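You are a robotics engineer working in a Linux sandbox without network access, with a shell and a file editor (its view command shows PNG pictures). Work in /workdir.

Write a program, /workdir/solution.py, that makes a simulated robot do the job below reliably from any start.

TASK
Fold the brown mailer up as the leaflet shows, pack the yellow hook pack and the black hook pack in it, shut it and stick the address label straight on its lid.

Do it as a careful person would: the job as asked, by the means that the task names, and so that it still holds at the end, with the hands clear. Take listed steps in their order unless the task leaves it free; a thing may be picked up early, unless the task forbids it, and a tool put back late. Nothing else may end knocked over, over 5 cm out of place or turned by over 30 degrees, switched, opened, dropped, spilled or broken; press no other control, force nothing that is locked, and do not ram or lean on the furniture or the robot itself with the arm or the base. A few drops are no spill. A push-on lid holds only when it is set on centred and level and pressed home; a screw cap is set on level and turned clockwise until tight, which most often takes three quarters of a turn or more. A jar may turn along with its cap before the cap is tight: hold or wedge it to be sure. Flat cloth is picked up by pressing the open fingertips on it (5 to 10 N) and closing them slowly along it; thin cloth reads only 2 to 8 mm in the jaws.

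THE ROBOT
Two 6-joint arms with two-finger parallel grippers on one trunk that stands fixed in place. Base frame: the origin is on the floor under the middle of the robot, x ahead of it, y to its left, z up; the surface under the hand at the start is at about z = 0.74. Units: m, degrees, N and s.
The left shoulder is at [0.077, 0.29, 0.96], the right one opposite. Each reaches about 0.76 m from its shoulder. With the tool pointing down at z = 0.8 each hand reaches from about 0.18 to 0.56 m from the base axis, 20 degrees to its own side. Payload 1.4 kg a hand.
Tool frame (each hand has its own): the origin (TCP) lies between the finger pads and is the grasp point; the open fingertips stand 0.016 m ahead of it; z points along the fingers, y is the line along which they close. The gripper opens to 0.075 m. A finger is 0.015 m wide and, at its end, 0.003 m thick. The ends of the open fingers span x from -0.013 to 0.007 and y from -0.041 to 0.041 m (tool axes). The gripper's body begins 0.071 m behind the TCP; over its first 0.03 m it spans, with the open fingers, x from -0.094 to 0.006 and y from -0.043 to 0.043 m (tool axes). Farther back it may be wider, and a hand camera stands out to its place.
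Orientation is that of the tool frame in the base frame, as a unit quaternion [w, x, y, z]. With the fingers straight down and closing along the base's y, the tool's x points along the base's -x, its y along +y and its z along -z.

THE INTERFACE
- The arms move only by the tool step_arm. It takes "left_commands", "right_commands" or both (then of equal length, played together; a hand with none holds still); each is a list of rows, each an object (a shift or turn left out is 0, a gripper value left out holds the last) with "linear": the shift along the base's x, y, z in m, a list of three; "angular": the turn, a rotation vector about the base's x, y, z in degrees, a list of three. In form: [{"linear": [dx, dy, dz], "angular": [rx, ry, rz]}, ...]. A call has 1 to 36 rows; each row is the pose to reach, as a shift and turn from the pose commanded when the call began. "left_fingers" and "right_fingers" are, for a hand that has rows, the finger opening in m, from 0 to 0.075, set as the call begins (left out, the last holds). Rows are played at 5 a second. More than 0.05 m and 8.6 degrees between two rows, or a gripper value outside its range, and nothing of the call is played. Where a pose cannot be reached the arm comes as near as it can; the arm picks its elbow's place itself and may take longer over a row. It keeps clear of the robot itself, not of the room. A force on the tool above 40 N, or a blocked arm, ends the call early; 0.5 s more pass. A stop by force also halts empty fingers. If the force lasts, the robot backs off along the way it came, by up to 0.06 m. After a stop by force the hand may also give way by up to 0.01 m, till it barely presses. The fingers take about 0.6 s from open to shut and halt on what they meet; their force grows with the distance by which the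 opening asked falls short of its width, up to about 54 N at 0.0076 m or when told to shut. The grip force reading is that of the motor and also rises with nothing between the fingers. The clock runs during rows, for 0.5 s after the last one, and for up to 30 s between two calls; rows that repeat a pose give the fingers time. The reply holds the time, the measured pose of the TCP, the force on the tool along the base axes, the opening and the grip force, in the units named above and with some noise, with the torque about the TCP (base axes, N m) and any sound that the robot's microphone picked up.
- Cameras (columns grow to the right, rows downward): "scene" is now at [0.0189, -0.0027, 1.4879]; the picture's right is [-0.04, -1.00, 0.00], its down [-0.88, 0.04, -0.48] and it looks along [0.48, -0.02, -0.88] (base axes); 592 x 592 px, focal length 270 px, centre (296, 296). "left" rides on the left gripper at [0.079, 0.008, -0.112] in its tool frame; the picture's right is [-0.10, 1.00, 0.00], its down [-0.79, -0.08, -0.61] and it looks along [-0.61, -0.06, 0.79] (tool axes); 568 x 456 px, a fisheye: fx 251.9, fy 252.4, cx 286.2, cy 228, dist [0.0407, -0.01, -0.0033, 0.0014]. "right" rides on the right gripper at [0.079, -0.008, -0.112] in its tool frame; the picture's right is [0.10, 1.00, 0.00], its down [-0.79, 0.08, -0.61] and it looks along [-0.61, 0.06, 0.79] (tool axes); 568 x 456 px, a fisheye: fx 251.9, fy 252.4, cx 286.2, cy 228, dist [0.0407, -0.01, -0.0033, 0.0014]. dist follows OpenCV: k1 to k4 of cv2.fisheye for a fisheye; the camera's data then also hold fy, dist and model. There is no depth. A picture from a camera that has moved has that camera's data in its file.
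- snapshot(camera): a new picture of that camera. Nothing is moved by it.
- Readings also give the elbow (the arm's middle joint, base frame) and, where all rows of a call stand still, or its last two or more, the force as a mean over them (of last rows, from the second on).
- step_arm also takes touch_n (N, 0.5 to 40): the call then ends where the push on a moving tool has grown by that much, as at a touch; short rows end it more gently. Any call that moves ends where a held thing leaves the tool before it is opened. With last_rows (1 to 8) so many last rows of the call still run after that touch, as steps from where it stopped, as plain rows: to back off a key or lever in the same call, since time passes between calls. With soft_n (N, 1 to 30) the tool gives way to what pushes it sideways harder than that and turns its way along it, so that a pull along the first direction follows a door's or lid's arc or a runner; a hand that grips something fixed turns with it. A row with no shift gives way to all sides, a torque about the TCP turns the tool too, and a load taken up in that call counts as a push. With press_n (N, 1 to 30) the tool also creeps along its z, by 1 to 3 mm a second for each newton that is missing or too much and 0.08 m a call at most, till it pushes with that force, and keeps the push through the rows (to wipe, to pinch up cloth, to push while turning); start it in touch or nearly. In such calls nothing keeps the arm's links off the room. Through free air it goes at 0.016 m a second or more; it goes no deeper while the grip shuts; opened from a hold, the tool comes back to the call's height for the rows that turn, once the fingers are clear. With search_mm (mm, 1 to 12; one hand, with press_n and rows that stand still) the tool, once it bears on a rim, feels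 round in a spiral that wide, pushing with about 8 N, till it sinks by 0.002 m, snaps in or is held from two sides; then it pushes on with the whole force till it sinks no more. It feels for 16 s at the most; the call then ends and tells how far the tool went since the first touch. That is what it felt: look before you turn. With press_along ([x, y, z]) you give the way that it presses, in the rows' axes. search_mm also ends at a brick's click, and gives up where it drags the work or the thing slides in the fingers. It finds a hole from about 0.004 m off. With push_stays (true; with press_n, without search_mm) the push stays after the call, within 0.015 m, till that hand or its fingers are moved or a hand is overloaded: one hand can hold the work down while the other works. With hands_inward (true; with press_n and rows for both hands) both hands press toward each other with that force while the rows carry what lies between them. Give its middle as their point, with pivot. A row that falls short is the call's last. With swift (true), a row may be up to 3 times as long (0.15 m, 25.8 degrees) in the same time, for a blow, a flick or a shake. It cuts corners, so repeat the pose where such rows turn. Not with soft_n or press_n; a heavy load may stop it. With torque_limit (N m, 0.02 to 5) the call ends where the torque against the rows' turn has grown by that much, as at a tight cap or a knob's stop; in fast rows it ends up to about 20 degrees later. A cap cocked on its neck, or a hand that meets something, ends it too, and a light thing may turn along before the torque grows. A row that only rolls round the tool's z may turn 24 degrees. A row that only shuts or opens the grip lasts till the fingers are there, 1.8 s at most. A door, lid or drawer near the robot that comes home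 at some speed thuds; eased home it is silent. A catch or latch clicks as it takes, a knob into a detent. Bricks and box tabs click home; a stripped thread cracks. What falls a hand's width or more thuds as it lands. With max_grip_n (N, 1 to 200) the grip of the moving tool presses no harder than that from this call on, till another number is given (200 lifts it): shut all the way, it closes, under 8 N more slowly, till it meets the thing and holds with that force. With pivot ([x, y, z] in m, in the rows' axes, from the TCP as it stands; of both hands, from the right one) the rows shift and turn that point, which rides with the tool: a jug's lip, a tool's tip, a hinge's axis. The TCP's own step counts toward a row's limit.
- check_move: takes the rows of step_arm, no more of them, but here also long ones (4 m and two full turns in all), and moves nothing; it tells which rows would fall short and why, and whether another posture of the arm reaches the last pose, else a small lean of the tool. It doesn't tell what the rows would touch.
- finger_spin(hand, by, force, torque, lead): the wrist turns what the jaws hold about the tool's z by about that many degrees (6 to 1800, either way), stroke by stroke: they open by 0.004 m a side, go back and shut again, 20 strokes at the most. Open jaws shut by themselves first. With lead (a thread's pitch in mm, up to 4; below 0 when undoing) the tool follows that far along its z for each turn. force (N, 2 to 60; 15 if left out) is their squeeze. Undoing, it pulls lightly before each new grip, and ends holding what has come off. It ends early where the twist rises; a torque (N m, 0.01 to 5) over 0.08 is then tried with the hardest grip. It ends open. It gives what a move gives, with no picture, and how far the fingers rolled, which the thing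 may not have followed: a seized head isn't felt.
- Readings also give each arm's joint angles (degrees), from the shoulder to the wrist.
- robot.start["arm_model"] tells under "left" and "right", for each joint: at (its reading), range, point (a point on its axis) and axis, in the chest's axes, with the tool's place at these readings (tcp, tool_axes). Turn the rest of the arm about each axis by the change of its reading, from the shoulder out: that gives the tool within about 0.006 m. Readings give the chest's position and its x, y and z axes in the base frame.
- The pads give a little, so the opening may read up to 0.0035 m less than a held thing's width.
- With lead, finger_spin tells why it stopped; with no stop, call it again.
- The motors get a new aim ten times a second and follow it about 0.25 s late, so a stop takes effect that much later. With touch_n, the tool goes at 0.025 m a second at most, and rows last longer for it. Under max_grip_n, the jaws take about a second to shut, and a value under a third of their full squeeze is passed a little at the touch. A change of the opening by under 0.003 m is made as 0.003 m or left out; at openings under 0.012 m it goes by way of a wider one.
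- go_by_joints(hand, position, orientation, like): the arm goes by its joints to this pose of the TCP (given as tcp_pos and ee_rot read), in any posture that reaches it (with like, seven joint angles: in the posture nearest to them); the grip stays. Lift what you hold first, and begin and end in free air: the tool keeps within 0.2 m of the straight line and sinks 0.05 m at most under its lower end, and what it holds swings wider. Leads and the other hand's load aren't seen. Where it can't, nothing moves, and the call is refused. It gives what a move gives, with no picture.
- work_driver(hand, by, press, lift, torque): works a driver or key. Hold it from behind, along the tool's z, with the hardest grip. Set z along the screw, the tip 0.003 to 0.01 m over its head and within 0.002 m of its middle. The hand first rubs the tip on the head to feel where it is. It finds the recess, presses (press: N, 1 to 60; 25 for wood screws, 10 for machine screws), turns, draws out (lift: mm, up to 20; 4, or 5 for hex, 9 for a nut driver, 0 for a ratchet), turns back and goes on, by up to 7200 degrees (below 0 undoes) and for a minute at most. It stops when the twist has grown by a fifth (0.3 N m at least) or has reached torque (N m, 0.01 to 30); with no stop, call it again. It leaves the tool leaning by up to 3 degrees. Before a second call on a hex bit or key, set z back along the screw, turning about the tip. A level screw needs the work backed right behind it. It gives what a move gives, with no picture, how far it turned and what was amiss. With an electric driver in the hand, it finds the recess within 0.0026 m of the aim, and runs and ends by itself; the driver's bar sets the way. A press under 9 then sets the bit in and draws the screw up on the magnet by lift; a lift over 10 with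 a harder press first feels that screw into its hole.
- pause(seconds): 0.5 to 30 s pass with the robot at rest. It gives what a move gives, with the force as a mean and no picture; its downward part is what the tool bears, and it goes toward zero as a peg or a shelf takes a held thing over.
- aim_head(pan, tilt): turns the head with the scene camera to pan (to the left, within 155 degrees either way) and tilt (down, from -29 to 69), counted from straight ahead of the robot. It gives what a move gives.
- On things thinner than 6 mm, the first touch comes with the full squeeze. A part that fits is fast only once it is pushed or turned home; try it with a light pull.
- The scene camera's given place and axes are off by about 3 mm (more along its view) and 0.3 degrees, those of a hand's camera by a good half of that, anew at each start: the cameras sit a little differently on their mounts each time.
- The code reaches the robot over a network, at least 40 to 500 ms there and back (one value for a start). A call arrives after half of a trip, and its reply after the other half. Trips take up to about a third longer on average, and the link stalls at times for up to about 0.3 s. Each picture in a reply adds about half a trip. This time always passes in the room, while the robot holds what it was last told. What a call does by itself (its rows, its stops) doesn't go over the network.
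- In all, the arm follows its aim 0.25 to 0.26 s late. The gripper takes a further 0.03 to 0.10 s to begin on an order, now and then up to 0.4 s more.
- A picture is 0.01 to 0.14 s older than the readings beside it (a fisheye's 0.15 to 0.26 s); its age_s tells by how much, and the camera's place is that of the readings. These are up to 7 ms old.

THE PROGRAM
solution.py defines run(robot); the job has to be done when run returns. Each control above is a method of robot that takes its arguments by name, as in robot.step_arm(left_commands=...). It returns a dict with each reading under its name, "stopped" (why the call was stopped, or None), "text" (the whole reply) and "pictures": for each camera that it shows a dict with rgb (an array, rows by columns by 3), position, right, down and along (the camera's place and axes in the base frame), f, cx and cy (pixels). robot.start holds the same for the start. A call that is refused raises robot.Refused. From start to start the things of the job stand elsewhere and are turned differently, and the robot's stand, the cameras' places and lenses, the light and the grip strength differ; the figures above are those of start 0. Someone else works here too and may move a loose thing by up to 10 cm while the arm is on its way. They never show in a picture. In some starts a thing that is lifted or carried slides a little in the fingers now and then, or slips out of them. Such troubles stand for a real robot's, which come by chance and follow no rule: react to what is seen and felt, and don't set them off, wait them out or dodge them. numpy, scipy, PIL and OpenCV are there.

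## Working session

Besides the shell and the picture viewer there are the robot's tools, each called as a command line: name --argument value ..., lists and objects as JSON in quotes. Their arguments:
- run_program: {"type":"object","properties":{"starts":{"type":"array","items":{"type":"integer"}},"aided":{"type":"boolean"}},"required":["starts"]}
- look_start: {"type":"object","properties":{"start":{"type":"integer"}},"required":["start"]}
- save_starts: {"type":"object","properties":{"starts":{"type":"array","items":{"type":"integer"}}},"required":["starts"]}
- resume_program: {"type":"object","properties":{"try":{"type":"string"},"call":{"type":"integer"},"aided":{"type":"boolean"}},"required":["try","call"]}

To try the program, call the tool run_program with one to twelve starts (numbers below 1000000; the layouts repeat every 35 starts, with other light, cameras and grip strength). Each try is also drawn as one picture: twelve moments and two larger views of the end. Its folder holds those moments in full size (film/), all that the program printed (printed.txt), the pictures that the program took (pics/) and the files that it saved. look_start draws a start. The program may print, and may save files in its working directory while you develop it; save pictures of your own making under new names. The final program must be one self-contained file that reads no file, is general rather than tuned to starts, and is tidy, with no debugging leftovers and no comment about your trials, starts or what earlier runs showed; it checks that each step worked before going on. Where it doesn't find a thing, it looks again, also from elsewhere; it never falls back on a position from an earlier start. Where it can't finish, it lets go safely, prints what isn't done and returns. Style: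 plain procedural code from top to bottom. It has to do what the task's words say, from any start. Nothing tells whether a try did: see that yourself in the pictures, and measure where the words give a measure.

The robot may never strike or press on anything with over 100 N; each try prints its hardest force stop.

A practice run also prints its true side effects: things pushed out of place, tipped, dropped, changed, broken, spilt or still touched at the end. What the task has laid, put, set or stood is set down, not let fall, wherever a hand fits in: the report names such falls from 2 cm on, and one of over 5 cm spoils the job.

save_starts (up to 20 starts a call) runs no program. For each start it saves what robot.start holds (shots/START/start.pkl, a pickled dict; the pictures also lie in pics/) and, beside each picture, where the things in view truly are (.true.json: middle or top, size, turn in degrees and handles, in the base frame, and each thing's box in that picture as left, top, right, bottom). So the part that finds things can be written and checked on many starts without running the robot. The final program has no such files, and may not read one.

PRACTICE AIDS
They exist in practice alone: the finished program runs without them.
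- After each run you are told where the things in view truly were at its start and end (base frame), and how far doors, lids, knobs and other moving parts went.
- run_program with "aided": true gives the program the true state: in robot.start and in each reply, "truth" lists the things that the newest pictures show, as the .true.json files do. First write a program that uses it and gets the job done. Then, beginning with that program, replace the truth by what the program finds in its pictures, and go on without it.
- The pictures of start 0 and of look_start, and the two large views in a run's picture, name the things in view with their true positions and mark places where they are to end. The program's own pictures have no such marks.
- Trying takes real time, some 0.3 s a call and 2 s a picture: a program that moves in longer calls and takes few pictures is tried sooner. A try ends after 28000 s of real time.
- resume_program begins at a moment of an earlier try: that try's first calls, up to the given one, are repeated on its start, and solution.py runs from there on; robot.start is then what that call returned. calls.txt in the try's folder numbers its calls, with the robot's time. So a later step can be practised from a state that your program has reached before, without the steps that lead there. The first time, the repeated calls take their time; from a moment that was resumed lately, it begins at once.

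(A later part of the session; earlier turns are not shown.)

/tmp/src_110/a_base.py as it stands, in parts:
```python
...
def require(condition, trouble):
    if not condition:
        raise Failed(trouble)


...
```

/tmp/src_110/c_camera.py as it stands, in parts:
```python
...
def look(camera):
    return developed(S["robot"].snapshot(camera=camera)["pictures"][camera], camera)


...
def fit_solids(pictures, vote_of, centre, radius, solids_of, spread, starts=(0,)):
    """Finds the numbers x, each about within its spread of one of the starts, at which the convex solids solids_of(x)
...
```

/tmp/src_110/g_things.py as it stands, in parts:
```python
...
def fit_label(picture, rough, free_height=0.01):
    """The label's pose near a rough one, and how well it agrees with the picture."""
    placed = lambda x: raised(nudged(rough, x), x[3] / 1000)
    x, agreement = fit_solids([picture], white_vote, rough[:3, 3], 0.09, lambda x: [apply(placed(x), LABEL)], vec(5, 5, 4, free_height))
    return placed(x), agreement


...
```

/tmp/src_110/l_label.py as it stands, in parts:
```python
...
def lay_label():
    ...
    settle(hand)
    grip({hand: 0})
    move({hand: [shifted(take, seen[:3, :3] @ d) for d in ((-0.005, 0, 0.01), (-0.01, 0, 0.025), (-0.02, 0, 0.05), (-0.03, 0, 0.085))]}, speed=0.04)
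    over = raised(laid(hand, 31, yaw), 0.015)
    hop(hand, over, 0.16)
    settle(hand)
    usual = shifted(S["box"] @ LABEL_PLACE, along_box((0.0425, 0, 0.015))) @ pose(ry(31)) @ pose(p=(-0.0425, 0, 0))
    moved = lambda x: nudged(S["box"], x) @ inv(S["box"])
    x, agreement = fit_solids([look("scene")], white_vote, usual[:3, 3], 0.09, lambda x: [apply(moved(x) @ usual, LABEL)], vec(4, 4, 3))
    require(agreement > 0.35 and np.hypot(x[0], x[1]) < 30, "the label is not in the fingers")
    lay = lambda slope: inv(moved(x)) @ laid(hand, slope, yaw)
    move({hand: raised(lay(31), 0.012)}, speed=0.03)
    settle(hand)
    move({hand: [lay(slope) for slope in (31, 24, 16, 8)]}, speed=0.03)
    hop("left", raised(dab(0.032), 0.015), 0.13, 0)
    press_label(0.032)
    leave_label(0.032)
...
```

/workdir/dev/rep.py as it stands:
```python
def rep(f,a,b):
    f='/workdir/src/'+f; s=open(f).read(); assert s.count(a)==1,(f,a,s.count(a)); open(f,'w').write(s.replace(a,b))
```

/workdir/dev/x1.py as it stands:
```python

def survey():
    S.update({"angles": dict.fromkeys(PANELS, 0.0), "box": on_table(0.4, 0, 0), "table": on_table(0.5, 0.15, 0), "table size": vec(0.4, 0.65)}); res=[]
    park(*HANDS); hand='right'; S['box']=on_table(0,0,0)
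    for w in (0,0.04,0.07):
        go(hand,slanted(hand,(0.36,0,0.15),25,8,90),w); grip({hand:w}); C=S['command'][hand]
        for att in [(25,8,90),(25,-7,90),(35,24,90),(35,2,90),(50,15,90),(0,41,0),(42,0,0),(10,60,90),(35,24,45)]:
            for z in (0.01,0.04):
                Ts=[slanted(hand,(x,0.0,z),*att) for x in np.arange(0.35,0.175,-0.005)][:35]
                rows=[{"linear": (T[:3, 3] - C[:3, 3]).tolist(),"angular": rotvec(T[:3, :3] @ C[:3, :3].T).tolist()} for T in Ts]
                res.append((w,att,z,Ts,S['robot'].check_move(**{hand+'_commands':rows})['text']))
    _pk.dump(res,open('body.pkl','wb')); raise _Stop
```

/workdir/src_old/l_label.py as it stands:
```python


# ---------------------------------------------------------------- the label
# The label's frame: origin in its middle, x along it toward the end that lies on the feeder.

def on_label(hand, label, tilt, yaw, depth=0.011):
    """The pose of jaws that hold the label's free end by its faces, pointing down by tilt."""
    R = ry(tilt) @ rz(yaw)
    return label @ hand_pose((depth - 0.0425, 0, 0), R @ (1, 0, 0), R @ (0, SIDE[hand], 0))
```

```bash
cd /workdir; cat src/l_label.py; cat src/m_job.py; cat /tmp/x1.py
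```

```text
# ---------------------------------------------------------------- the label

LABEL_PLACE = pose(p=(0, -0.02, 0.063))


def on_label(hand, label, tilt, yaw, depth=0.013):
    """The pose of jaws that hold the label's free end by its faces, pointing down by tilt."""
    R = ry(tilt) @ rz(yaw)
    return label @ hand_pose((depth - 0.0425, 0, 0), R @ (1, 0, 0), R @ (0, SIDE[hand], 0))


def laid(hand, slope, yaw):
    """The pose of the jaws when the label's far end lies in its place and the label rises from there at this slope."""
    free, a = 0.072, np.radians(slope)
    return on_label(hand, S["box"] @ shifted(LABEL_PLACE, (free * (1 - np.cos(a)), 0, free * np.sin(a))), 25 + 0.6 * max(0, 24 - slope), yaw)


def dab(u):
    return slanted("left", (u, LABEL_PLACE[1, 3], 0.065), 22, 0, 90)


def press_label(u):
    move({"left": [raised(dab(u), 0.008), dab(u), (dab(u), (0, 0, -5))]}, speed=0.06, rest=2)


def leave_label(u):
    move({"left": [dab(u), raised(dab(u), 0.008)]}, speed=0.06)


def labelled():
    """Whether the label lies on the lid."""
    park(*HANDS)
    track()
    return is_paper(plan_view(look("scene"), S["box"] @ LABEL_PLACE, np.arange(-0.03, 0.03, 0.002), np.arange(-0.02, 0.02, 0.002))).mean() > 0.3


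def lay_label():
    """Peels the label off its feeder, lays it on the lid far end first, and holds it there with the other hand while the jaws let go."""
    hand = "right"
    label = seek("label", find_label, hand)
    tilt, yaw = max(((t, y) for t in (25, 20, 15, 11, 35, 45) for y in range(-40, 41, 5)), key=lambda way: min(
        10, ease(hand, on_label(hand, label, *way)), ease(hand, raised(backed(on_label(hand, label, *way), 0.04), 0.06)),
        ease(hand, shifted(laid(hand, 8, way[1]), along_box((-0.025, 0, 0.011)))), ease(hand, laid(hand, 8, way[1])),
        ease(hand, laid(hand, 31, way[1]))) - 0.05 * (abs(way[0] - 25) + abs(way[1])))
    go(hand, raised(backed(on_label(hand, label, tilt, yaw), 0.03), 0.06), 0.024)
    seen, agreement = fit_label(look(hand), label, 2)
    require(agreement > 0.6 and distance(seen, label) < 0.02, "the label is no longer where it was")
    take = on_label(hand, seen, tilt, yaw)
    move({hand: [backed(take, 0.035), take]}, speed=0.06)
    settle(hand)
    grip({hand: 0})
    move({hand: [shifted(take, seen[:3, :3] @ d) for d in ((-0.005, 0, 0.01), (-0.01, 0, 0.025), (-0.02, 0, 0.05), (-0.03, 0, 0.085))]}, speed=0.04)
    over = raised(laid(hand, 31, yaw), 0.015)
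    hop(hand, over, 0.16)
    settle(hand)
    usual = shifted(S["box"] @ LABEL_PLACE, along_box((0.0425, 0, 0.015))) @ pose(ry(31)) @ pose(p=(-0.0425, 0, 0))
    moved = lambda x: nudged(S["box"], x) @ inv(S["box"])
    picture = look("scene")
    x, agreement = fit_solids([picture], white_vote, usual[:3, 3], 0.09, lambda x: [apply(moved(x) @ usual, LABEL)], vec(4, 4, 3))
    if agreement < 0.45 or np.hypot(x[0], x[1]) > 25:  # missed, or hidden by the arm
        require(fit_label(picture, label)[1] < 0.55, "the label is still on its feeder")
        x = np.zeros(3)
    lay = lambda slope: inv(moved(x)) @ laid(hand, slope, yaw)
    move({hand: raised(lay(31), 0.012)}, speed=0.03)
    settle(hand)
    move({hand: [lay(slope) for slope in (31, 24, 16, 8)]}, speed=0.03)
    hop("left", raised(dab(0.032), 0.015), 0.13, 0)
    press_label(0.032)
    leave_label(0.032)
    press_label(0.016)
    opened = raised(lay(8), 0.003)
    move({hand: opened}, fingers={hand: 0.012}, rest=2)
    move({hand: shifted(opened, along_box((-0.025, 0, 0.008)))}, speed=0.03)
    move({hand: shifted(opened, along_box((-0.025, SIDE[hand] * 0.14, 0.06)))})
    leave_label(0.016)


def stick_label():
    if not labelled():
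        lay_label()
    hop("left", raised(dab(0), 0.008), 0.073, 0)
    for u in (0, -0.012, -0.024, -0.036):
        press_label(u)
        leave_label(u)
    step_aside(*HANDS)
    require(labelled(), "the label does not lie on the lid")


# ---------------------------------------------------------------- the job

def keep_trying(step, *args):
    """Does a step; where it fails, clears the hands, finds the mailer again and starts the step anew."""
    for attempt in range(4):
        try:
            if attempt:
                clear_hands()
            if attempt and step is not survey:
                find_mailer()
            return step(*args)
        except (Failed, S["robot"].Refused) as trouble:
            print(f"Setback: {trouble}.")
    raise Failed


def clear_hands():
    """Sets down a pack that is carried, lets go of the mailer and takes both hands up. An arm that meets something
    on the way swings inward first."""
    S.pop("hold", None)
    for hand in HANDS:
        for inward in (0, 5, 10):
            try:
                if hand == "left" and "carried" in S and opening(hand) > 0.04:
                    hop(hand, raised(S["carried"], 0.004), 0.1)
                S.pop("carried", None)
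                S["aim"][hand], S["push"][hand] = tool(hand), np.zeros(3)
                move({hand: S["aim"][hand]})
                grip({hand: min(0.075, opening(hand) + 0.02)}, max_grip_n=200)
                clear = backed(S["aim"][hand], 0.05)
                if not inward and clear[2, 3] < TABLE + 0.3 and ease(hand, clear) > min(0, ease(hand, S["aim"][hand])) - 3:
                    move({hand: clear})
                up = swung(hand, at_least(S["aim"][hand], 0.1), -SIDE[hand] * inward)
                move({hand: easiest(hand, lambda T: [T], [between(up, parked(hand), f) for f in (0, 0.1, 0.2, 0.3)])})
                park(hand)
                break
            except (Failed, S["robot"].Refused) as trouble:
                print(f"While clearing the {hand} hand: {trouble}.")


def fold_front_wall():
    if S["angles"]["front"] < 10:
        lift_front_wall(make_ready())
    if S["angles"]["front"] < 42:
        raise_front_wall()


def fold_back_wall():
    fold_front_wall()
    if S["angles"]["back"] <= 22:
        lift_lid(choose_place(LID_POSES + TAKING_POSES, 0.28, WIDE_FEET)[0])
    raise_back_wall()
    if S["angles"]["back"] < 74:
        raise_back_wall()
    require(S["angles"]["back"] > 66, "the back wall did not stay up")


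def run(robot):
    steps = [("survey the table", survey), ("fold the front wall", fold_front_wall), ("fold the back wall", fold_back_wall),
             ("fold the left side", fold_side, "left"), ("fold the right side", fold_side, "right"), ("press the sides home", press_sides),
             ("pack the yellow hook pack", put_in_pack, "yellow"), ("pack the black hook pack", put_in_pack, "black"),
             ("fold the left wing", fold_wing, "left"), ("fold the right wing", fold_wing, "right"), ("fold the tuck flap", fold_flap),
             ("shut the lid", shut_lid), ("stick the label on", stick_label)]
    begin(robot)
    try:
        while steps:
            keep_trying(*steps[0][1:])
            steps.pop(0)
    except Failed:
        print(f"Giving up. Not done: {', '.join(step[0] for step in steps)}.")
    clear_hands()
_fs = fold_side
def fold_side(hand):
    pitch = easiest(hand, lambda pitch: [slanted(hand, (-0.03, SIDE[hand] * 0.235, 0.007), 35, pitch)], (30, 35, 25, 20, 15))
    move({hand: slanted(hand, (-0.03, SIDE[hand] * 0.235, 0.007), 35, pitch)})
    S['angles'].update({'right outer': 3, 'right top': 2, 'right inner': 2})
    fold_back_ear(hand); push_wing_back(hand); log(angles_text()); fold_front_ear(hand)
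    get_under_side(hand, pitch)
    before = tool(other(hand))
    raise_flat_side(hand, pitch); roll_side(hand, before); lock_side(hand)
    raise _Stop
```

```bash
cd /workdir; cat src/a_base.py; cat src/b_motion.py
```

```text
import contextlib
import itertools
import math
import re

import cv2
import numpy as np
from scipy.optimize import least_squares, minimize
from scipy.spatial.transform import Rotation

HANDS = ("left", "right")
SIDE = {"left": 1.0, "right": -1.0}
TABLE = 0.74
S = {}


class Failed(Exception):
    """A step that could not be done."""


def require(condition, trouble):
    if not condition:
        raise Failed(trouble)


def other(hand):
    return "left" if hand == "right" else "right"


# ---------------------------------------------------------------- poses

def vec(*a):
    return np.array(a, float)


def unit(v):
    return np.asarray(v, float) / np.linalg.norm(v)


def turn(rotvec_deg):
    return cv2.Rodrigues(np.radians(np.array(rotvec_deg, float)))[0]


def rx(a):
    c, s = math.cos(math.radians(a)), math.sin(math.radians(a))
    return np.array([[1, 0, 0], [0, c, -s], [0, s, c]])


def ry(a):
    c, s = math.cos(math.radians(a)), math.sin(math.radians(a))
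    return np.array([[c, 0, s], [0, 1, 0], [-s, 0, c]])


def rz(a):
    c, s = math.cos(math.radians(a)), math.sin(math.radians(a))
    return np.array([[c, -s, 0], [s, c, 0], [0, 0, 1]])


def rotvec(R):
    return Rotation.from_matrix(R).as_rotvec(degrees=True)


def pose(R=np.eye(3), p=(0, 0, 0)):
    T = np.eye(4)
    T[:3, :3], T[:3, 3] = R, p
    return T


def inv(T):
    return pose(T[:3, :3].T, -T[:3, :3].T @ T[:3, 3])


def apply(T, points):
    return np.asarray(points, float) @ T[:3, :3].T + T[:3, 3]


def shifted(T, d):
    return pose(T[:3, :3], T[:3, 3] + d)


def raised(T, height):
    return shifted(T, (0, 0, height))


def backed(T, length):
    return shifted(T, -length * T[:3, 2])


def nudged(T, x):
    """A pose on the table, moved by x: millimetres along its x and y, and degrees about its z."""
    return T @ pose(rz(x[2]), (x[0] / 1000, x[1] / 1000, 0))


def on_table(x, y, yaw):
    return pose(rz(yaw), (x, y, TABLE))


def yaw_of(T):
    return np.degrees(np.arctan2(T[1, 0], T[0, 0]))


def distance(A, B):
    return np.linalg.norm(A[:3, 3] - B[:3, 3])


def angle_between(A, B):
    return np.linalg.norm(rotvec(B[:3, :3] @ A[:3, :3].T))


def between(A, B, f):
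    return pose(turn(f * rotvec(B[:3, :3] @ A[:3, :3].T)) @ A[:3, :3], A[:3, 3] + f * (B[:3, 3] - A[:3, 3]))


def facing(pointing, side):
    """The rotation with its z along pointing and its x toward side."""
    z = unit(pointing)
    x = unit(np.asarray(side, float) - z * (z @ np.asarray(side, float)))
    return np.stack([x, np.cross(z, x), z], 1)


DOWN = ry(180)

# ---------------------------------------------------------------- the arms' geometry

LIMITS = np.array([[-148, 173], [-88, 118], [2, 175], [-88, 88], [2, 178], [-118, 118]], float)
UPPER, FORE, FORE_BEND = 0.264, np.hypot(0.245, 0.06), np.degrees(np.arctan2(0.06, 0.245))
WRIST = 0.074
WRIST_TO_TCP = vec(0.044, 0, 0.1663)


def arm_frames(hand, q):
    """Frames of the upper arm, forearm, wrist link, wrist centre and tool at the joint angles q."""
    s = SIDE[hand]
    shoulder = pose(rz(-s * q[0]), (0.06, 0.3 * s, 0.96)) @ pose(ry(q[1]), (0.02, 0, 0))
    elbow = shoulder @ pose(ry(q[2] - 90), (0, 0, UPPER))
    link = elbow @ pose(ry(q[3] - 90), (0.245, 0, 0.06))
    wrist = link @ pose(rx(s * (q[4] - 90)), (0, 0, -WRIST))
    tool = wrist @ pose(rz(s * q[5]) @ DOWN) @ pose(p=WRIST_TO_TCP)
    return shoulder, elbow, link, wrist, tool


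def joints_for(hand, T):
    """Joint angles for a tool pose, and how far (degrees) they keep from their limits; below 0: out of reach."""
    s = SIDE[hand]
    centre = T[:3, 3] - T[:3, :3] @ WRIST_TO_TCP - vec(0.06, 0.3 * s, 0.96)
    heading = np.degrees(np.arctan2(centre[1], centre[0]))
    R = rz(-heading) @ T[:3, :3] @ DOWN.T
    pitch = np.degrees(np.arctan2(R[0, 2], R[2, 2]))
    lean = np.degrees(np.arcsin(np.clip(-R[1, 2], -1, 1)))
    roll = np.degrees(np.arctan2(R[1, 0], R[1, 1]))
    x = np.hypot(centre[0], centre[1]) - 0.02 + WRIST * np.sin(np.radians(pitch))
    z = centre[2] + WRIST * np.cos(np.radians(pitch))
    cosine = (x * x + z * z - UPPER ** 2 - FORE ** 2) / (2 * UPPER * FORE)
    bend = np.arccos(np.clip(cosine, -1, 1))
    q2 = np.degrees(np.arctan2(x, z) - np.arctan2(FORE * np.sin(bend), UPPER + FORE * np.cos(bend)))
    q3 = np.degrees(bend) + FORE_BEND
    q = vec(-s * heading, q2, q3, pitch + 180 - q2 - q3, 90 + s * lean, s * roll)
    margin = min(np.min(q - LIMITS[:, 0]), np.min(LIMITS[:, 1] - q), np.degrees(bend) - 12 - 100 * max(0, cosine - 1))
    return q, margin


def arm_balls(hand, q):
    """Centres and radii of balls that enclose an arm and its hand."""
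    shoulder, elbow, link, wrist, tool = arm_frames(hand, q)
    upper = [apply(shoulder, (0, 0, z)) for z in (0, 0.07, 0.13, 0.2, UPPER)]
    fore = [apply(elbow, (x, 0, 0.06)) for x in (0.06, 0.11, 0.16, 0.2, 0.245)]
    housing = apply(link, [(0, 0, 0), (0, 0, -WRIST), (0.055, 0, -WRIST), (0.055, 0, -0.03)])
    gripper = apply(tool, [(-0.044, 0, -0.125), (-0.044, 0, -0.085), (0.08, 0, -0.112), (0.035, 0, -0.12), (0.045, 0, -0.065),
                           (-0.04, 0, -0.04), (0, 0, -0.01)])
    return np.vstack(upper + fore + [housing, gripper]), np.r_[[0.06] * 5, [0.05] * 5, [0.04] * 4, 0.06, 0.06, 0.03, 0.03, 0.005, 0.05, 0.04]


def read_pose(reply, hand):
    return pose(Rotation.from_quat(np.roll(reply[hand + "_ee_rot"], -1)).as_matrix(), reply[hand + "_tcp_pos"])


def read_joints(reply, hand):
    return np.delete(np.array(reply[hand + "_joint angles"], float), 2)


# ---------------------------------------------------------------- moving

FRICTION = vec(0.2, 0.68, 0.38, 0.33, 0.34, 0.36)
STIFFNESS = np.radians([80, 80, 80, 10, 10, 10]) / 1.17
TIP = vec(0.0015, 0, 0.016)
PLATE = vec(0.162, 0.46, 0.856)
OPEN_JAWS = vec((-0.005, 0.035, -0.06), (-0.005, -0.035, -0.06))


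def small(x):
    return pose(turn(x[:3]), np.asarray(x[3:6]) / 1000)


def true_pose(hand, q, error=None):
    """Where the tool really is at the read joint angles q, by the arm's calibration."""
    x = S["error"][hand] if error is None else error
    foot = pose(p=(0.06, 0.3 * SIDE[hand], 0.96))
    sag = np.zeros(6)
    frames = arm_frames(hand, q)
    weight = np.cross(frames[3][:3, 2], [0, 0, 1])
    sag[3], sag[4] = x[18] * weight @ frames[2][:3, 1], x[19] * SIDE[hand] * weight @ frames[2][:3, 0]
    return foot @ small(x[6:12]) @ inv(foot) @ arm_frames(hand, q + x[:6] + sag)[4] @ small(x[12:18])


def motor_joints(hand, T):
    """The joint readings at which the tool really is at T, and their margin to the limits."""
    M = T
    for _ in range(3):
        q, margin = joints_for(hand, M)
        now = true_pose(hand, q)
        M = arm_frames(hand, q)[4]
        M = pose(T[:3, :3] @ now[:3, :3].T @ M[:3, :3], M[:3, 3] + T[:3, 3] - now[:3, 3])
    return joints_for(hand, M)


def wind_up(hand, q, force):
    """How far (degrees) the soft joints must be aimed past q for the fingertips to push with this force."""
    if not np.any(force):
        return np.zeros(6)
    tips = [apply(arm_frames(hand, q + step)[4], TIP) for step in np.vstack([np.zeros(6), 0.01 * np.eye(6)])]
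    return (tips[1:] - tips[0]) @ force / np.radians(0.01) / STIFFNESS


def wound_up(hand, T, force):
    """The pose to command for the fingertips to push with this force at pose T."""
    q = joints_for(hand, T)[0]
    return arm_frames(hand, q + wind_up(hand, q, np.asarray(force, float)))[4]


def tool(hand):
    """The tool's pose. A part of the joints' give under a push does not show in their readings."""
    q = joints_for(hand, read_pose(S["reply"], hand))[0]
    return true_pose(hand, q - 0.145 * wind_up(hand, q, S["push"][hand]))


def opening(hand):
    return S["reply"][hand + "_gripper_width"]


def begin(robot):
    S.update(robot=robot, reply=robot.start, clicks=0, error={h: np.zeros(20) for h in HANDS}, sights={h: [] for h in HANDS})
    S["command"], S["obstacles"] = {h: read_pose(robot.start, h) for h in HANDS}, np.zeros((0, 3))
    S["aim"] = dict(S["command"])
    S["lag"], S["doubt"] = {h: np.zeros(6) for h in HANDS}, dict.fromkeys(HANDS, 0)
    S["push"] = {h: np.zeros(3) for h in HANDS}
    S["gain"], S["head error"] = {c: np.ones(3, np.float32) for c in robot.start["pictures"]}, np.eye(4)
    S["mount"] = {h: inv(S["command"][h]) @ camera_pose(robot.start["pictures"][h]) for h in HANDS}


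def play(commands, **options):
    """Sends motor poses, row by row, and keeps track of what is commanded. A call is taken up again where it ended only
    because card came free of both fingers, a row fell a little short, or a push that was meant was taken for a block."""
    blocks = 0
    while all(commands.values()):
        commands = thin_out(commands)
        rows = {hand + "_commands": [{"linear": (T[:3, 3] - S["command"][hand][:3, 3]).tolist(),
                                      "angular": rotvec(T[:3, :3] @ S["command"][hand][:3, :3].T).tolist()} for T in poses[:36]]
                for hand, poses in commands.items()}
        reply = S["reply"] = S["robot"].step_arm(**rows, **options)
        S["clicks"] += reply["text"].count("click")
        stopped, short = reply["stopped"], re.search(r"(left|right) hand out of reach.*?row (\d+).*?short by ([\d.]+)", reply["text"])
        stop = re.search(r"row (\d+) \((left|right) hand.*(held thing|blocked;)", stopped or "")
        pushing = stop and np.any(S["push"][stop[2]]) and "leant" not in reply["text"] and blocks < 2
        harmless = stop and (stop[3] == "held thing" or pushing)
        played = int(stop[1]) - 1 if stop else int(short[2]) if short else 36
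        if stopped:
            blocks += "blocked" in stopped
            S["command"] = {hand: read_pose(reply, hand) for hand in HANDS}
        else:
            S["command"].update({hand: poses[:played][-1] for hand, poses in commands.items()})
        if short and not stopped:
            S["doubt"][short[1]] += float(short[3]) + 0.0005
        if (stopped and not harmless) or (short and S["doubt"][short[1]] > 0.015):
            for hand in HANDS if stopped else commands:
                S["lag"][hand], S["push"][hand] = np.zeros(6), np.zeros(3)
                S["aim"][hand] = tool(hand)
            raise Failed(f"a move was cut short: {stopped or 'the pose is out of reach'}")
        commands = {hand: poses[played:] for hand, poses in commands.items()}


def renew_command(hand):
    """After rows that fell short the robot's commanded pose is not known exactly: sets it anew, in free air."""
    T = S["command"][hand]
    if S["doubt"][hand] or distance(T, read_pose(S["reply"], hand)) > 0.02:
        S["reply"] = S["robot"].go_by_joints(
            hand=hand, position=T[:3, 3].tolist(), orientation=np.roll(Rotation.from_matrix(T[:3, :3]).as_quat(), 1).tolist(),
            like=S["reply"][hand + "_joint angles"])
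        S["doubt"][hand] = 0


def move(paths, speed=0.15, fingers=None, rest=0, **options):
    """Moves one or both tools in step through their ways: lists of poses, or of (pose, force to push with)."""
    ways = {}
    for hand, path in paths.items():
        steps = [step if isinstance(step, tuple) else (step, np.zeros(3)) for step in (path if isinstance(path, list) else [path])]
        ways[hand] = [(S["aim"][hand], S["push"][hand])] + [(T, np.asarray(force, float)) for T, force in steps]
    legs = max(len(way) for way in ways.values())
    ways = {h: way + [way[-1]] * (legs - len(way)) for h, way in ways.items()}
    spin = min(36, 15 + 200 * speed)
    times = [0]
    for i in range(legs - 1):
        times.append(times[-1] + 1e-4 + max(max(
            distance(way[i][0], way[i + 1][0]) / speed, angle_between(way[i][0], way[i + 1][0]) / spin,
            np.linalg.norm((way[i + 1][1] - way[i][1]) * [3, 3, 1]) / 20) for way in ways.values()))
    marks = [0]
    for b in times[1:]:
        if b - marks[-1] >= 0.15 or b == times[-1]:
            marks += list(np.linspace(marks[-1], b, 1 + int(np.ceil((b - marks[-1]) / 0.2)))[1:])
    rows = {h: [] for h in ways}
    for hand, way in ways.items():
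        before = motor_joints(hand, way[0][0])[0]
        for f in np.interp(marks[1:], times, range(legs)):
            i = min(int(f), legs - 2)
            (A, a), (B, b) = way[i:i + 2]
            q, margin = motor_joints(hand, between(A, B, f - i))
            require(margin > -8, f"the {hand} arm cannot reach its pose")
            S["lag"][hand] = np.clip(S["lag"][hand] + 4 * (q - before), -FRICTION, FRICTION)
            before = q
            q = q + S["lag"][hand] + wind_up(hand, q, a + (f - i) * (b - a))
            rows[hand].append(arm_frames(hand, np.clip(q, LIMITS[:, 0] + 1, LIMITS[:, 1] - 1))[4])
        rows[hand] += [rows[hand][-1]] * rest
    for hand, way in ways.items():
        S["aim"][hand], S["push"][hand] = way[-1]
    play(rows, **{h + "_fingers": w for h, w in (fingers or {}).items()}, **options)


def swing(hand, A, B):
    """A way from pose A to pose B through free air that the joints can follow: a list of poses."""
    straight = [between(A, B, f) for f in np.linspace(0, 1, 9)[1:]]
    a, b = motor_joints(hand, A)[0], motor_joints(hand, B)[0]
    lowest = min(apply(T, TIP)[2] for T in (A, B)) - TABLE
    by_joints = [at_least(true_pose(hand, a + f * (b - a)), lowest) for f in np.linspace(0, 1, 9)[1:-1]] + [B]
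    followed = all(motor_joints(hand, T)[1] > 0 for T in straight[:-1]) and abs(a[5] - b[5]) < 150
    room = lambda way: min(ease(hand, T) for T in way)
    return straight if followed and (room(straight) > -2 or room(straight) > room(by_joints) - 2) else by_joints


def thin_out(rows):
    """Puts in rows where a step would be longer than the robot takes."""
    out = {h: [S["command"][h]] for h in rows}
    for i in range(len(next(iter(rows.values())))):
        n = 1 + int(max(max(distance(r[i], out[h][-1]) / 0.048, angle_between(r[i], out[h][-1]) / 8.4) for h, r in rows.items()))
        for h, r in rows.items():
            out[h] += [between(out[h][-1], r[i], k / n) for k in range(1, n + 1)]
    return {h: r[1:] for h, r in out.items()}


def settle(*hands, within=0.001):
    """Takes out what friction has left between aim and place."""
    for _ in range(2):
        rows = {}
        for hand in hands:
            if distance(tool(hand), S["aim"][hand]) > within:
                aim = motor_joints(hand, S["aim"][hand])[0]
                now = joints_for(hand, read_pose(S["reply"], hand))[0]
                lead = joints_for(hand, S["command"][hand])[0] - now
                off = aim - now
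                lead = np.where(np.abs(off) < 0.08, lead, np.where(lead * off > 0, lead, 0.7 * FRICTION * np.sign(off)))
                S["lag"][hand] = np.clip(lead, -1.6 * FRICTION, 1.6 * FRICTION)
                q = np.clip(aim + S["lag"][hand], LIMITS[:, 0] + 1, LIMITS[:, 1] - 1)
                rows[hand] = [arm_frames(hand, q)[4]] * 2
        if not rows:
            return
        play(rows)


def grip(widths, rows=4, **options):
    play({h: [S["command"][h]] * rows for h in widths}, **{h + "_fingers": w for h, w in widths.items()}, **options)


def hand_pose(tip, pointing=(0, 0, -1), camera_side=(-1, 0, 0), point=TIP):
    """The tool pose that puts a point of the tool at tip, fingers along pointing, hand camera to camera_side."""
    R = facing(pointing, camera_side)
    return pose(R, np.asarray(tip, float) - R @ point)


def travel(ways, width=None, rest=0):
    """Takes hands along ways through free air; slowly where there is no room to spare."""
    roomy = all(ease(hand, T) > 0 for hand, way in ways.items() for T in way)
    move(ways, speed=0.22 if roomy else 0.1, fingers=None if width is None else dict.fromkeys(ways, width), rest=rest)


def go(hand, T, width=None):
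    travel({hand: swing(hand, S["aim"][hand], T)}, width)


def at_least(T, height):
    """The pose, raised if need be till the fingertips are this high above the table."""
    return raised(T, max(0, TABLE + height - apply(T, TIP)[2]))


def hop(hand, T, over=0.085, width=None):
    """Takes a hand to a pose by way of a height above the table."""
    start = at_least(S["aim"][hand], over)
    travel({hand: [start] + swing(hand, start, at_least(T, over)) + [T]}, width)


def swung(hand, T, angle):
    """A pose turned to the left about the hand's shoulder."""
    shoulder = pose(p=(0.06, SIDE[hand] * 0.3, 0))
    return shoulder @ pose(rz(angle)) @ inv(shoulder) @ T


def parked(hand):
    s = SIDE[hand]
    return swung(hand, pose(ry(-55) @ DOWN, (0.3, s * 0.32, 1.19)), s * max(0, 1.3 * s * yaw_of(S["table"])))


def way_round(hand, end):
    """A way through free air to a pose that keeps the hand clear of the standing mailer: direct, round its side or over it."""
    start, mailer, high = S["aim"][hand], mailer_edges(), 0.27

    def stops(T):
        tip, R = apply(at_least(T, high), TIP), parked(hand)[:3, :3]
        outs = [max(0, v - SIDE[hand] * apply(inv(S["box"]), tip)[1]) for v in (0.23, 0.3)]
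        return T, *(shifted(T, along_box((0, SIDE[hand] * out, 0))) for out in outs), at_least(T, high), pose(R, tip - R @ TIP), parked(hand)

    def leg(A, B):
        """The poses from A to B, and their length, counted many times over where there is little room."""
        length = distance(A, B) + angle_between(A, B) / 500
        way = swing(hand, A, B) if length > 0.001 else [B]
        return way, length * np.mean([1 + max(0, 10 - ease(hand, T, mailer)) ** 3 / 30 for T in way])

    direct, cost = leg(start, end)
    if cost < 1.5 * distance(start, end) + 0.2:
        return direct
    firsts, lasts = [leg(start, A) for A in stops(start)], [leg(B, end) for B in stops(end)]
    ways = [(first, leg(first[0][-1], B), last) for first in firsts for B, last in zip(stops(end), lasts)]
    return [T for way, _ in min(ways, key=lambda legs: sum(cost for _, cost in legs)) for T in way]


def go_round(hand, T, width=None):
    travel({hand: way_round(hand, T)}, width, rest=1)


def park(*hands):
    """Raises the hands out of the scene camera's view of the table."""
    travel({hand: way_round(hand, parked(hand)) for hand in hands})
    for hand in hands:
        renew_command(hand)
```

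```bash
cd /workdir; sed -n 1,110p src/h_fold.py; cat src/f_model.py; cat dev/st.sh; ls runs | tail -20
```

```text
# ---------------------------------------------------------------- working on the mailer

def slanted(hand, tip, lean, pitch=0, roll=0, finger=0.0, yaw=0):
    """The pose of a hand that leans out to its own side and points forward by pitch, with its fingertips at tip in the
    mailer's frame. Its camera faces the front at roll 0 and its own side at roll 90. With open jaws, finger leads from
    their middle to the fingertip meant: above 0 the outer one at roll 0, the rear one at roll 90.
    yaw swings the leaning hand round toward the front."""
    s = SIDE[hand]
    R = rz(s * yaw) @ ry(-pitch) @ rx(-s * lean) @ rz(-s * roll)
    return S["box"] @ hand_pose(tip, R @ (0, 0, -1), R @ (-1, 0, 0), TIP + vec(0, s * finger, 0))


def easiest(hand, poses_for, choices):
    """The first of the choices whose poses the arm reaches with ease; else the one that comes nearest to that."""
    return max(choices, key=lambda choice: min([8, *(ease(hand, T) for T in poses_for(choice))]))


def along_box(v):
    return S["box"][:3, :3] @ np.asarray(v, float)


def outward(name, angle):
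    return along_box(crease_frame(name, angle)[:3, 0])


def tangent(name, angle):
    return along_box(crease_frame(name, angle)[:3, 2])


def hold(hand, u, v, lean, pitch=0, roll=0, force=23, width=0, yaw=0):
    """Presses the mailer onto the table with the fingertips, with this force or as hard as the soft wrist allows."""
    T = slanted(hand, (u, v, CARD), lean, pitch, roll, yaw=yaw)
    force *= min(1, 22 / angle_between(T, wound_up(hand, T, (0, 0, -force))))
    hop(hand, raised(T, 0.025), width=width)
    move({hand: [T, (T, (0, 0, -force))]}, speed=0.08)
    S["hold"] = hand, T, force


def let_go(height):
    hand, T, _ = S.pop("hold")
    move({hand: [T, raised(T, height)]}, speed=0.12)


def release(width=0.03, back=0.06):
    """Opens the holding hand and draws it back along its fingers."""
    hand, T, _ = S.pop("hold")
    move({hand: T})
    grip({hand: width}, 2, max_grip_n=200)
    move({hand: backed(T, back)})


def work(hand, steps, **options):
    """Moves a hand through poses and forces, while the holding hand pushes the other way."""
    steps = [step if isinstance(step, tuple) else (step, np.zeros(3)) for step in steps]
    paths = {hand: steps}
    if "hold" in S:
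        holder, T, force = S["hold"]
        twist = lambda U, push: np.cross(apply(U, TIP) - apply(T, TIP), push)[2] / STIFFNESS[5]
        paths[holder] = [(hand_pose(apply(T, TIP), *(rz(-twist(U, push)) @ T[:3, [2, 0]]).T), vec(-0.7 * push[0], -0.7 * push[1], -force))
                         for U, push in steps]
    move(paths, **options)


def insist(hand, limit, rest):
    """Pushes harder, up to a limit, till the fingertips are where they are aimed."""
    for _ in range(2):
        q = motor_joints(hand, S["aim"][hand])[0]
        tip = lambda force: apply(arm_frames(hand, q + wind_up(hand, q, force))[4], TIP)
        give = np.stack([tip(0.1 * axis) - tip(np.zeros(3)) for axis in np.eye(3)], 1) / 0.1
        push = S["push"][hand] + np.linalg.solve(give, apply(S["aim"][hand], TIP) - apply(tool(hand), TIP))
        work(hand, [(S["aim"][hand], push * min(1, limit / np.linalg.norm(push)))], rest=rest)


def spring(name, angle):
    """The moment (N m) with which a crease resists at this angle."""
    length = np.ptp(apply(UNCREASE[name], PANELS[name][2])[:, 1])
    return 0.014 * length * np.clip(angle - S["angles"][name], 0, 8 + 0.39 * max(angle, 0))


def bend(hand, name, radius, way, rest=0):
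    """Pushes a panel round its crease with the shut fingertips.
    way: rows of the angle, the place along the crease, and the hand's lean, pitch and roll."""
    way = np.array(way, float)
    legs = [np.linspace(a, b, 1 + max(1, int(abs(b[0] - a[0]) / 12)))[1:] for a, b in zip(way, way[1:])]
    work(hand, [(slanted(hand, on_arc(name, angle, radius, along, 0.0045), *attitude), spring(name, angle) / radius * tangent(name, angle))
                for angle, along, *attitude in np.vstack([way[:1]] + legs)], speed=0.07, rest=rest)


def way_aside(hand):
    """The way to a pose out at a hand's own side, from where it does not hide the mailer."""
    up = at_least(S["aim"][hand], 0.09)
    aside = [slanted(hand, (u, SIDE[hand] * v, 0.13), 15, 15, 45) for u, v in ((0, 0.21), (0.04, 0.24), (-0.05, 0.18))]
    return [up] + swing(hand, up, easiest(hand, lambda T: [T], aside))


def step_aside(*hands):
    travel({hand: way_aside(hand) for hand in hands})
    for hand in hands:
        renew_command(hand)


# ---------------------------------------------------------------- the front and the back wall

def flick(hand, name):
    """Pushes a fingertip against a flat ear's edge and drags the edge up, so that it stays a little up.
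    Gives how much higher than thought the fingertip felt the table."""
    edge = lambda a, r=0.053: slanted(hand, on_arc(name, a, r, SIDE[hand] * 0.08, 0.0015), 8, finger=0.03)
    beside = edge(0, 0.06)


# ---------------------------------------------------------------- the mailer's panels

def make_panels():
    """For each panel: its parent, its crease (x out along the flat panel, z up) and its corners in the flat blank."""
    panels = {}

    def add(name, parent, origin, heading, outline):
        crease = pose(rz(heading), (origin[0] / 1000, origin[1] / 1000, CARD / 2))
        panels[name] = parent, crease, np.array([(x / 1000, y / 1000, z) for x, y in outline for z in (0, CARD)])

    def both(half):
        return half + [(x, -y) for x, y in half[::-1]]

    add("floor", None, (0, 0), 0, both([(-56.5, 88), (56.5, 88)]))
    add("front", "floor", (-56.5, 0), 180, both([(-117.5, 85), (-56.5, 85)]))
    add("back", "floor", (56.5, 0), 0, both([(56.5, 85), (117.5, 85)]))
    add("lid", "back", (117.5, 0), 0, both([(117.5, 77), (227.5, 77)]))
    add("flap", "lid", (227.5, 0), 0, both([(227.5, 73), (267, 73), (278, 69), (282, 58)]))
    ear = [(60, 85), (60, 138), (101, 138), (116, 116), (116, 85)]
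    for hand, s in SIDE.items():
        for name, parent, y, outline in (
                ("front ear", "front", 85, [(-x, y) for x, y in ear]), ("back ear", "back", 85, ear),
                ("wing", "lid", 77, [(119, 77), (119, 83), (130, 102), (145, 114), (168, 128), (201, 128), (219.5, 77)]),
                ("outer", "floor", 88.2, [(-57.5, 88.2), (-57.5, 149.3), (57.5, 149.3), (57.5, 88.2)]),
                ("top", hand + " outer", 149.3, [(-52.5, 149.3), (-52.5, 156.1), (52.5, 156.1), (52.5, 149.3)]),
                ("inner", hand + " top", 156.1, [(-52.5, 156.1), (-49.5, 216), (49.5, 216), (52.5, 156.1)])):
            add(f"{hand} {name}", parent, (0, s * y), s * 90, [(x, s * y) for x, y in outline])
    return panels


PANELS = make_panels()
UNCREASE = {name: inv(crease) for name, (_, crease, _) in PANELS.items()}


def placings(changes=None):
    """For each panel the transform from the flat blank to the folded mailer, with these changes to the known angles."""
    angles, out = {**S["angles"], **(changes or {})}, {None: np.eye(4)}
    for name, (parent, crease, _) in PANELS.items():
        out[name] = out[parent] @ crease @ pose(ry(-angles[name])) @ UNCREASE[name] if angles[name] else out[parent]
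    return out


def crease_frame(name, angle=0.0):
    """The frame of a panel at this angle, in the mailer's frame: x from its crease outward, z the way it folds."""
    return placings()[PANELS[name][0]] @ PANELS[name][1] @ pose(ry(-angle))


def on_arc(name, angle, radius, along=0.0, behind=0.0):
    """The point, in the mailer's frame, that lies behind a panel's middle plane when its crease is at this angle."""
    return apply(crease_frame(name, angle), (radius, along, -behind))


def mailer_edges():
    """Points along the edges of all panels."""
    placed = placings()
    return np.vstack([apply(S["box"] @ placed[name], np.linspace(corners, np.roll(corners, 2, 0), 4).reshape(-1, 3)[1::2])
                      for name, (_, _, corners) in PANELS.items()])


def track(*names, also=(), cameras=(), within=0):
    """Measures anew where the mailer stands, and the angles of the named creases; also: other angles that they may have.
    within: how far (mm) it may have been moved. Gives how well the pictures agree."""
    pictures = [look(camera) for camera in ("scene", *cameras)]
    colour = pictures[0]["colour"]
    pictures[0]["colour"] = np.where(is_paper(colour)[..., None] > 0, without_arms(pictures[0], S["reply"])["colour"], colour)

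    def solids_of(x):
        box, placed = nudged(S["box"], x), placings({n: S["angles"][n] + a for n, a in zip(names, x[3:])})
        return [apply(box @ placed[n], corners) for n, (_, _, corners) in PANELS.items()]

    for reach in (within, 0, 0):
        folds = [[angles.get(n, S["angles"][n]) - S["angles"][n] for n in names] for angles in ({}, *also)]
        steps = range(-reach, reach + 1, 24)
        starts = [np.r_[u, v, yaw, fold] for u, v, yaw, fold in itertools.product(steps, steps, range(-reach // 3, reach // 3 + 1, 10), folds)]
        points = np.vstack([solid for fold in folds for solid in solids_of(np.r_[0, 0, 0, fold])])
        centre = (points.min(0) + points.max(0)) / 2
        radius = np.linalg.norm(points - centre, axis=1).max() + 0.05 + reach / 1000
        x, agreement = fit_solids(pictures, mailer_vote, centre, radius, solids_of, vec(10, 10, 4, *[12] * len(names)), starts)
        require(agreement > 0.33, "the mailer is not where it was")
        S["box"] = nudged(S["box"], x)
        S["angles"].update({n: S["angles"][n] + a for n, a in zip(names, x[3:])})
        if not reach and np.hypot(x[0], x[1]) < 25 and agreement > 0.7:
            break
    return agreement


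def find_mailer():
    """Finds the mailer again after a step has failed, also where it has been moved or a side wall has sprung back."""
    park(*HANDS)
    if S["angles"]["front"] < 10:
        locate_blank()
    loose = [f"{S['side']} {part}" for part in ("outer", "top", "inner")] if "side" in S and not S["clicks"] else []
    sprung = [dict(zip(loose, angles)) for angles in ((0, 0, 0), (48, 40, 60), (90, 80, 100)) if loose]
    hinged = ["lid"] if S.get("side") == "right" or S["clicks"] else ["front", "back"]
    if loose and "front" in hinged:
        S["angles"].update(front=52, back=80)
    box, angles = S["box"], dict(S["angles"])
    for within in (120, 264):
        with contextlib.suppress(Failed):
            if track(*hinged, *loose, also=sprung, within=within) > 0.7 and on_table_by(S["box"][:3, 3]) > 0:
                return
        S.update(box=box, angles=dict(angles))
    raise Failed("the mailer was not found again")
#!/bin/bash
# st.sh RUN STAGE FROM_PATTERN N [attempt]
awk "/===== $2/{n++} n==1" runs/$1/log.txt | grep -A${4:-20} -m1 -E "$3" | sed -E 's/^([0-9]+) [a-z_<>]*>/\1 /; s/ +\| +/ | /' | grep -v "PIC" | cut -c1-${5:-170}
106_start6
106_start8
107_start12
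108_start4
109_start6
110_start10
110_start13
110_start14
110_start16
110_start17
110_start18
110_start21
110_start22
110_start24
110_start25
110_start27
110_start28
111_start27
112_start27
113_start27
```

```bash
cd /workdir; python3 - <<'E'
exec(open('dev/rep.py').read())
rep('l_label.py','''    picture = look("scene")
    x, agreement = fit_solids([picture], white_vote''','''    x, agreement = fit_solids([look("scene")], white_vote''')
rep('l_label.py','''    if agreement < 0.45 or np.hypot(x[0], x[1]) > 25:  # missed, or hidden by the arm
        require(fit_label(picture, label)[1] < 0.55, "the label is still on its feeder")
''','''    if agreement < 0.45 or np.hypot(x[0], x[1]) > 25:  # the arm hides it
''')
E
grep -n "raise_flat_side" runs/113_start27/log.txt | head -2; awk '/raise_flat_side/{f=1} f' runs/113_start27/log.txt | cut -c1-260 | head -40; ls runs/113_start27; ls runs/113_start27/pics | tail
```

```text
18:218 fold_side>raise_flat_side L(-51,42,33)d(2,2,0)F(-5,-0,9)w2.3 R(-20,-148,90)d(-3,-4,-3)F(-4,-3,-0)w0.0 | ro=48 box+3,-3,-0
19:219 fold_side>raise_flat_side L(-51,42,33)d(2,3,-0)F(-5,1,8)w2.4 R(-4,-78,79)d(0,-6,-2)F(-6,-6,3)w60.2 | ro=91 rt=15 ri=12 box+3,-2,-0
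218 fold_side>raise_flat_side L(-51,42,33)d(2,2,0)F(-5,-0,9)w2.3 R(-20,-148,90)d(-3,-4,-3)F(-4,-3,-0)w0.0 | ro=48 box+3,-3,-0
219 fold_side>raise_flat_side L(-51,42,33)d(2,3,-0)F(-5,1,8)w2.4 R(-4,-78,79)d(0,-6,-2)F(-6,-6,3)w60.2 | ro=91 rt=15 ri=12 box+3,-2,-0
220 fold_side>roll_side L(-51,42,33)d(2,2,-0)F(-3,2,9)w2.4 R(-8,-70,56)d(1,-1,3)F(-1,-2,3)w60.3 | rt=66 box+3,-2,-0
221 fold_side>roll_side L(-51,42,33)d(3,2,0)F(-1,1,8)w2.3 R(5,-74,44)d(2,3,6)F(-2,-2,3)w46.3 | rt=97 box+3,-2,-0
222 fold_side>roll_side L(-51,42,33)d(4,3,0)F(-1,-0,7)w2.2 R(16,-74,31)d(0,2,10)F(-1,1,3)w26.3 | rbe=94 ri=45 box+6,-1,+1
223 fold_side>roll_side L(-51,42,33)d(6,2,0)F(-4,1,8)w2.2 R(36,-78,24)d(-4,5,7)F(-5,-6,3)w26.3 | ri=55 box+9,-1,+1
224 fold_side>roll_side L(-51,42,33)d(9,4,0)F(-2,1,8)w2.2 R(36,-85,24)d(1,10,9)F(0,1,1)w16.7 | rt=81 ri=86 box+12,+1,+2
225 roll_side>grip R(36,-85,24)d(0,9,9)F(1,2,1)w17.2 | rfe=92 rbe=92 box+12,+1,+2
226 roll_side>grip R(36,-85,24)d(1,9,9)F(0,3,0)w26.3 | rfe=90 rbe=90 ro=89 ri=78 box+11,+1,+2
227 fold_side>roll_side L(-51,42,33)d(9,3,0)F(-2,1,7)w2.2 R(36,-85,32)d(-0,8,1)F(1,4,-3)w26.3 |  box+11,+1,+1
228 roll_side>grip R(36,-85,32)d(-1,8,1)F(-2,-1,-0)w17.1 | ri=84 box+11,+1,+1
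FAILED Failed('the right side wall did not roll over') F=91 B=88 rfe=90 rbe=90 lo=90 lt=85 li=94 ro=89 rt=83 ri=84 rw=-1
229  PIC scene
===== end t=558 cpu=1 F=91 B=88 rfe=90 rbe=90 lo=90 lt=85 li=94 ro=89 rt=83 ri=84 rw=-1
calls.txt
ck_203_fold_side_right.pkl
film
film.png
log.txt
pics
printed.txt
solution.py
st_217.pkl
st_229.pkl
242_scene.json
242_scene.png
257_scene.json
257_scene.png
269_scene.json
269_scene.png
```

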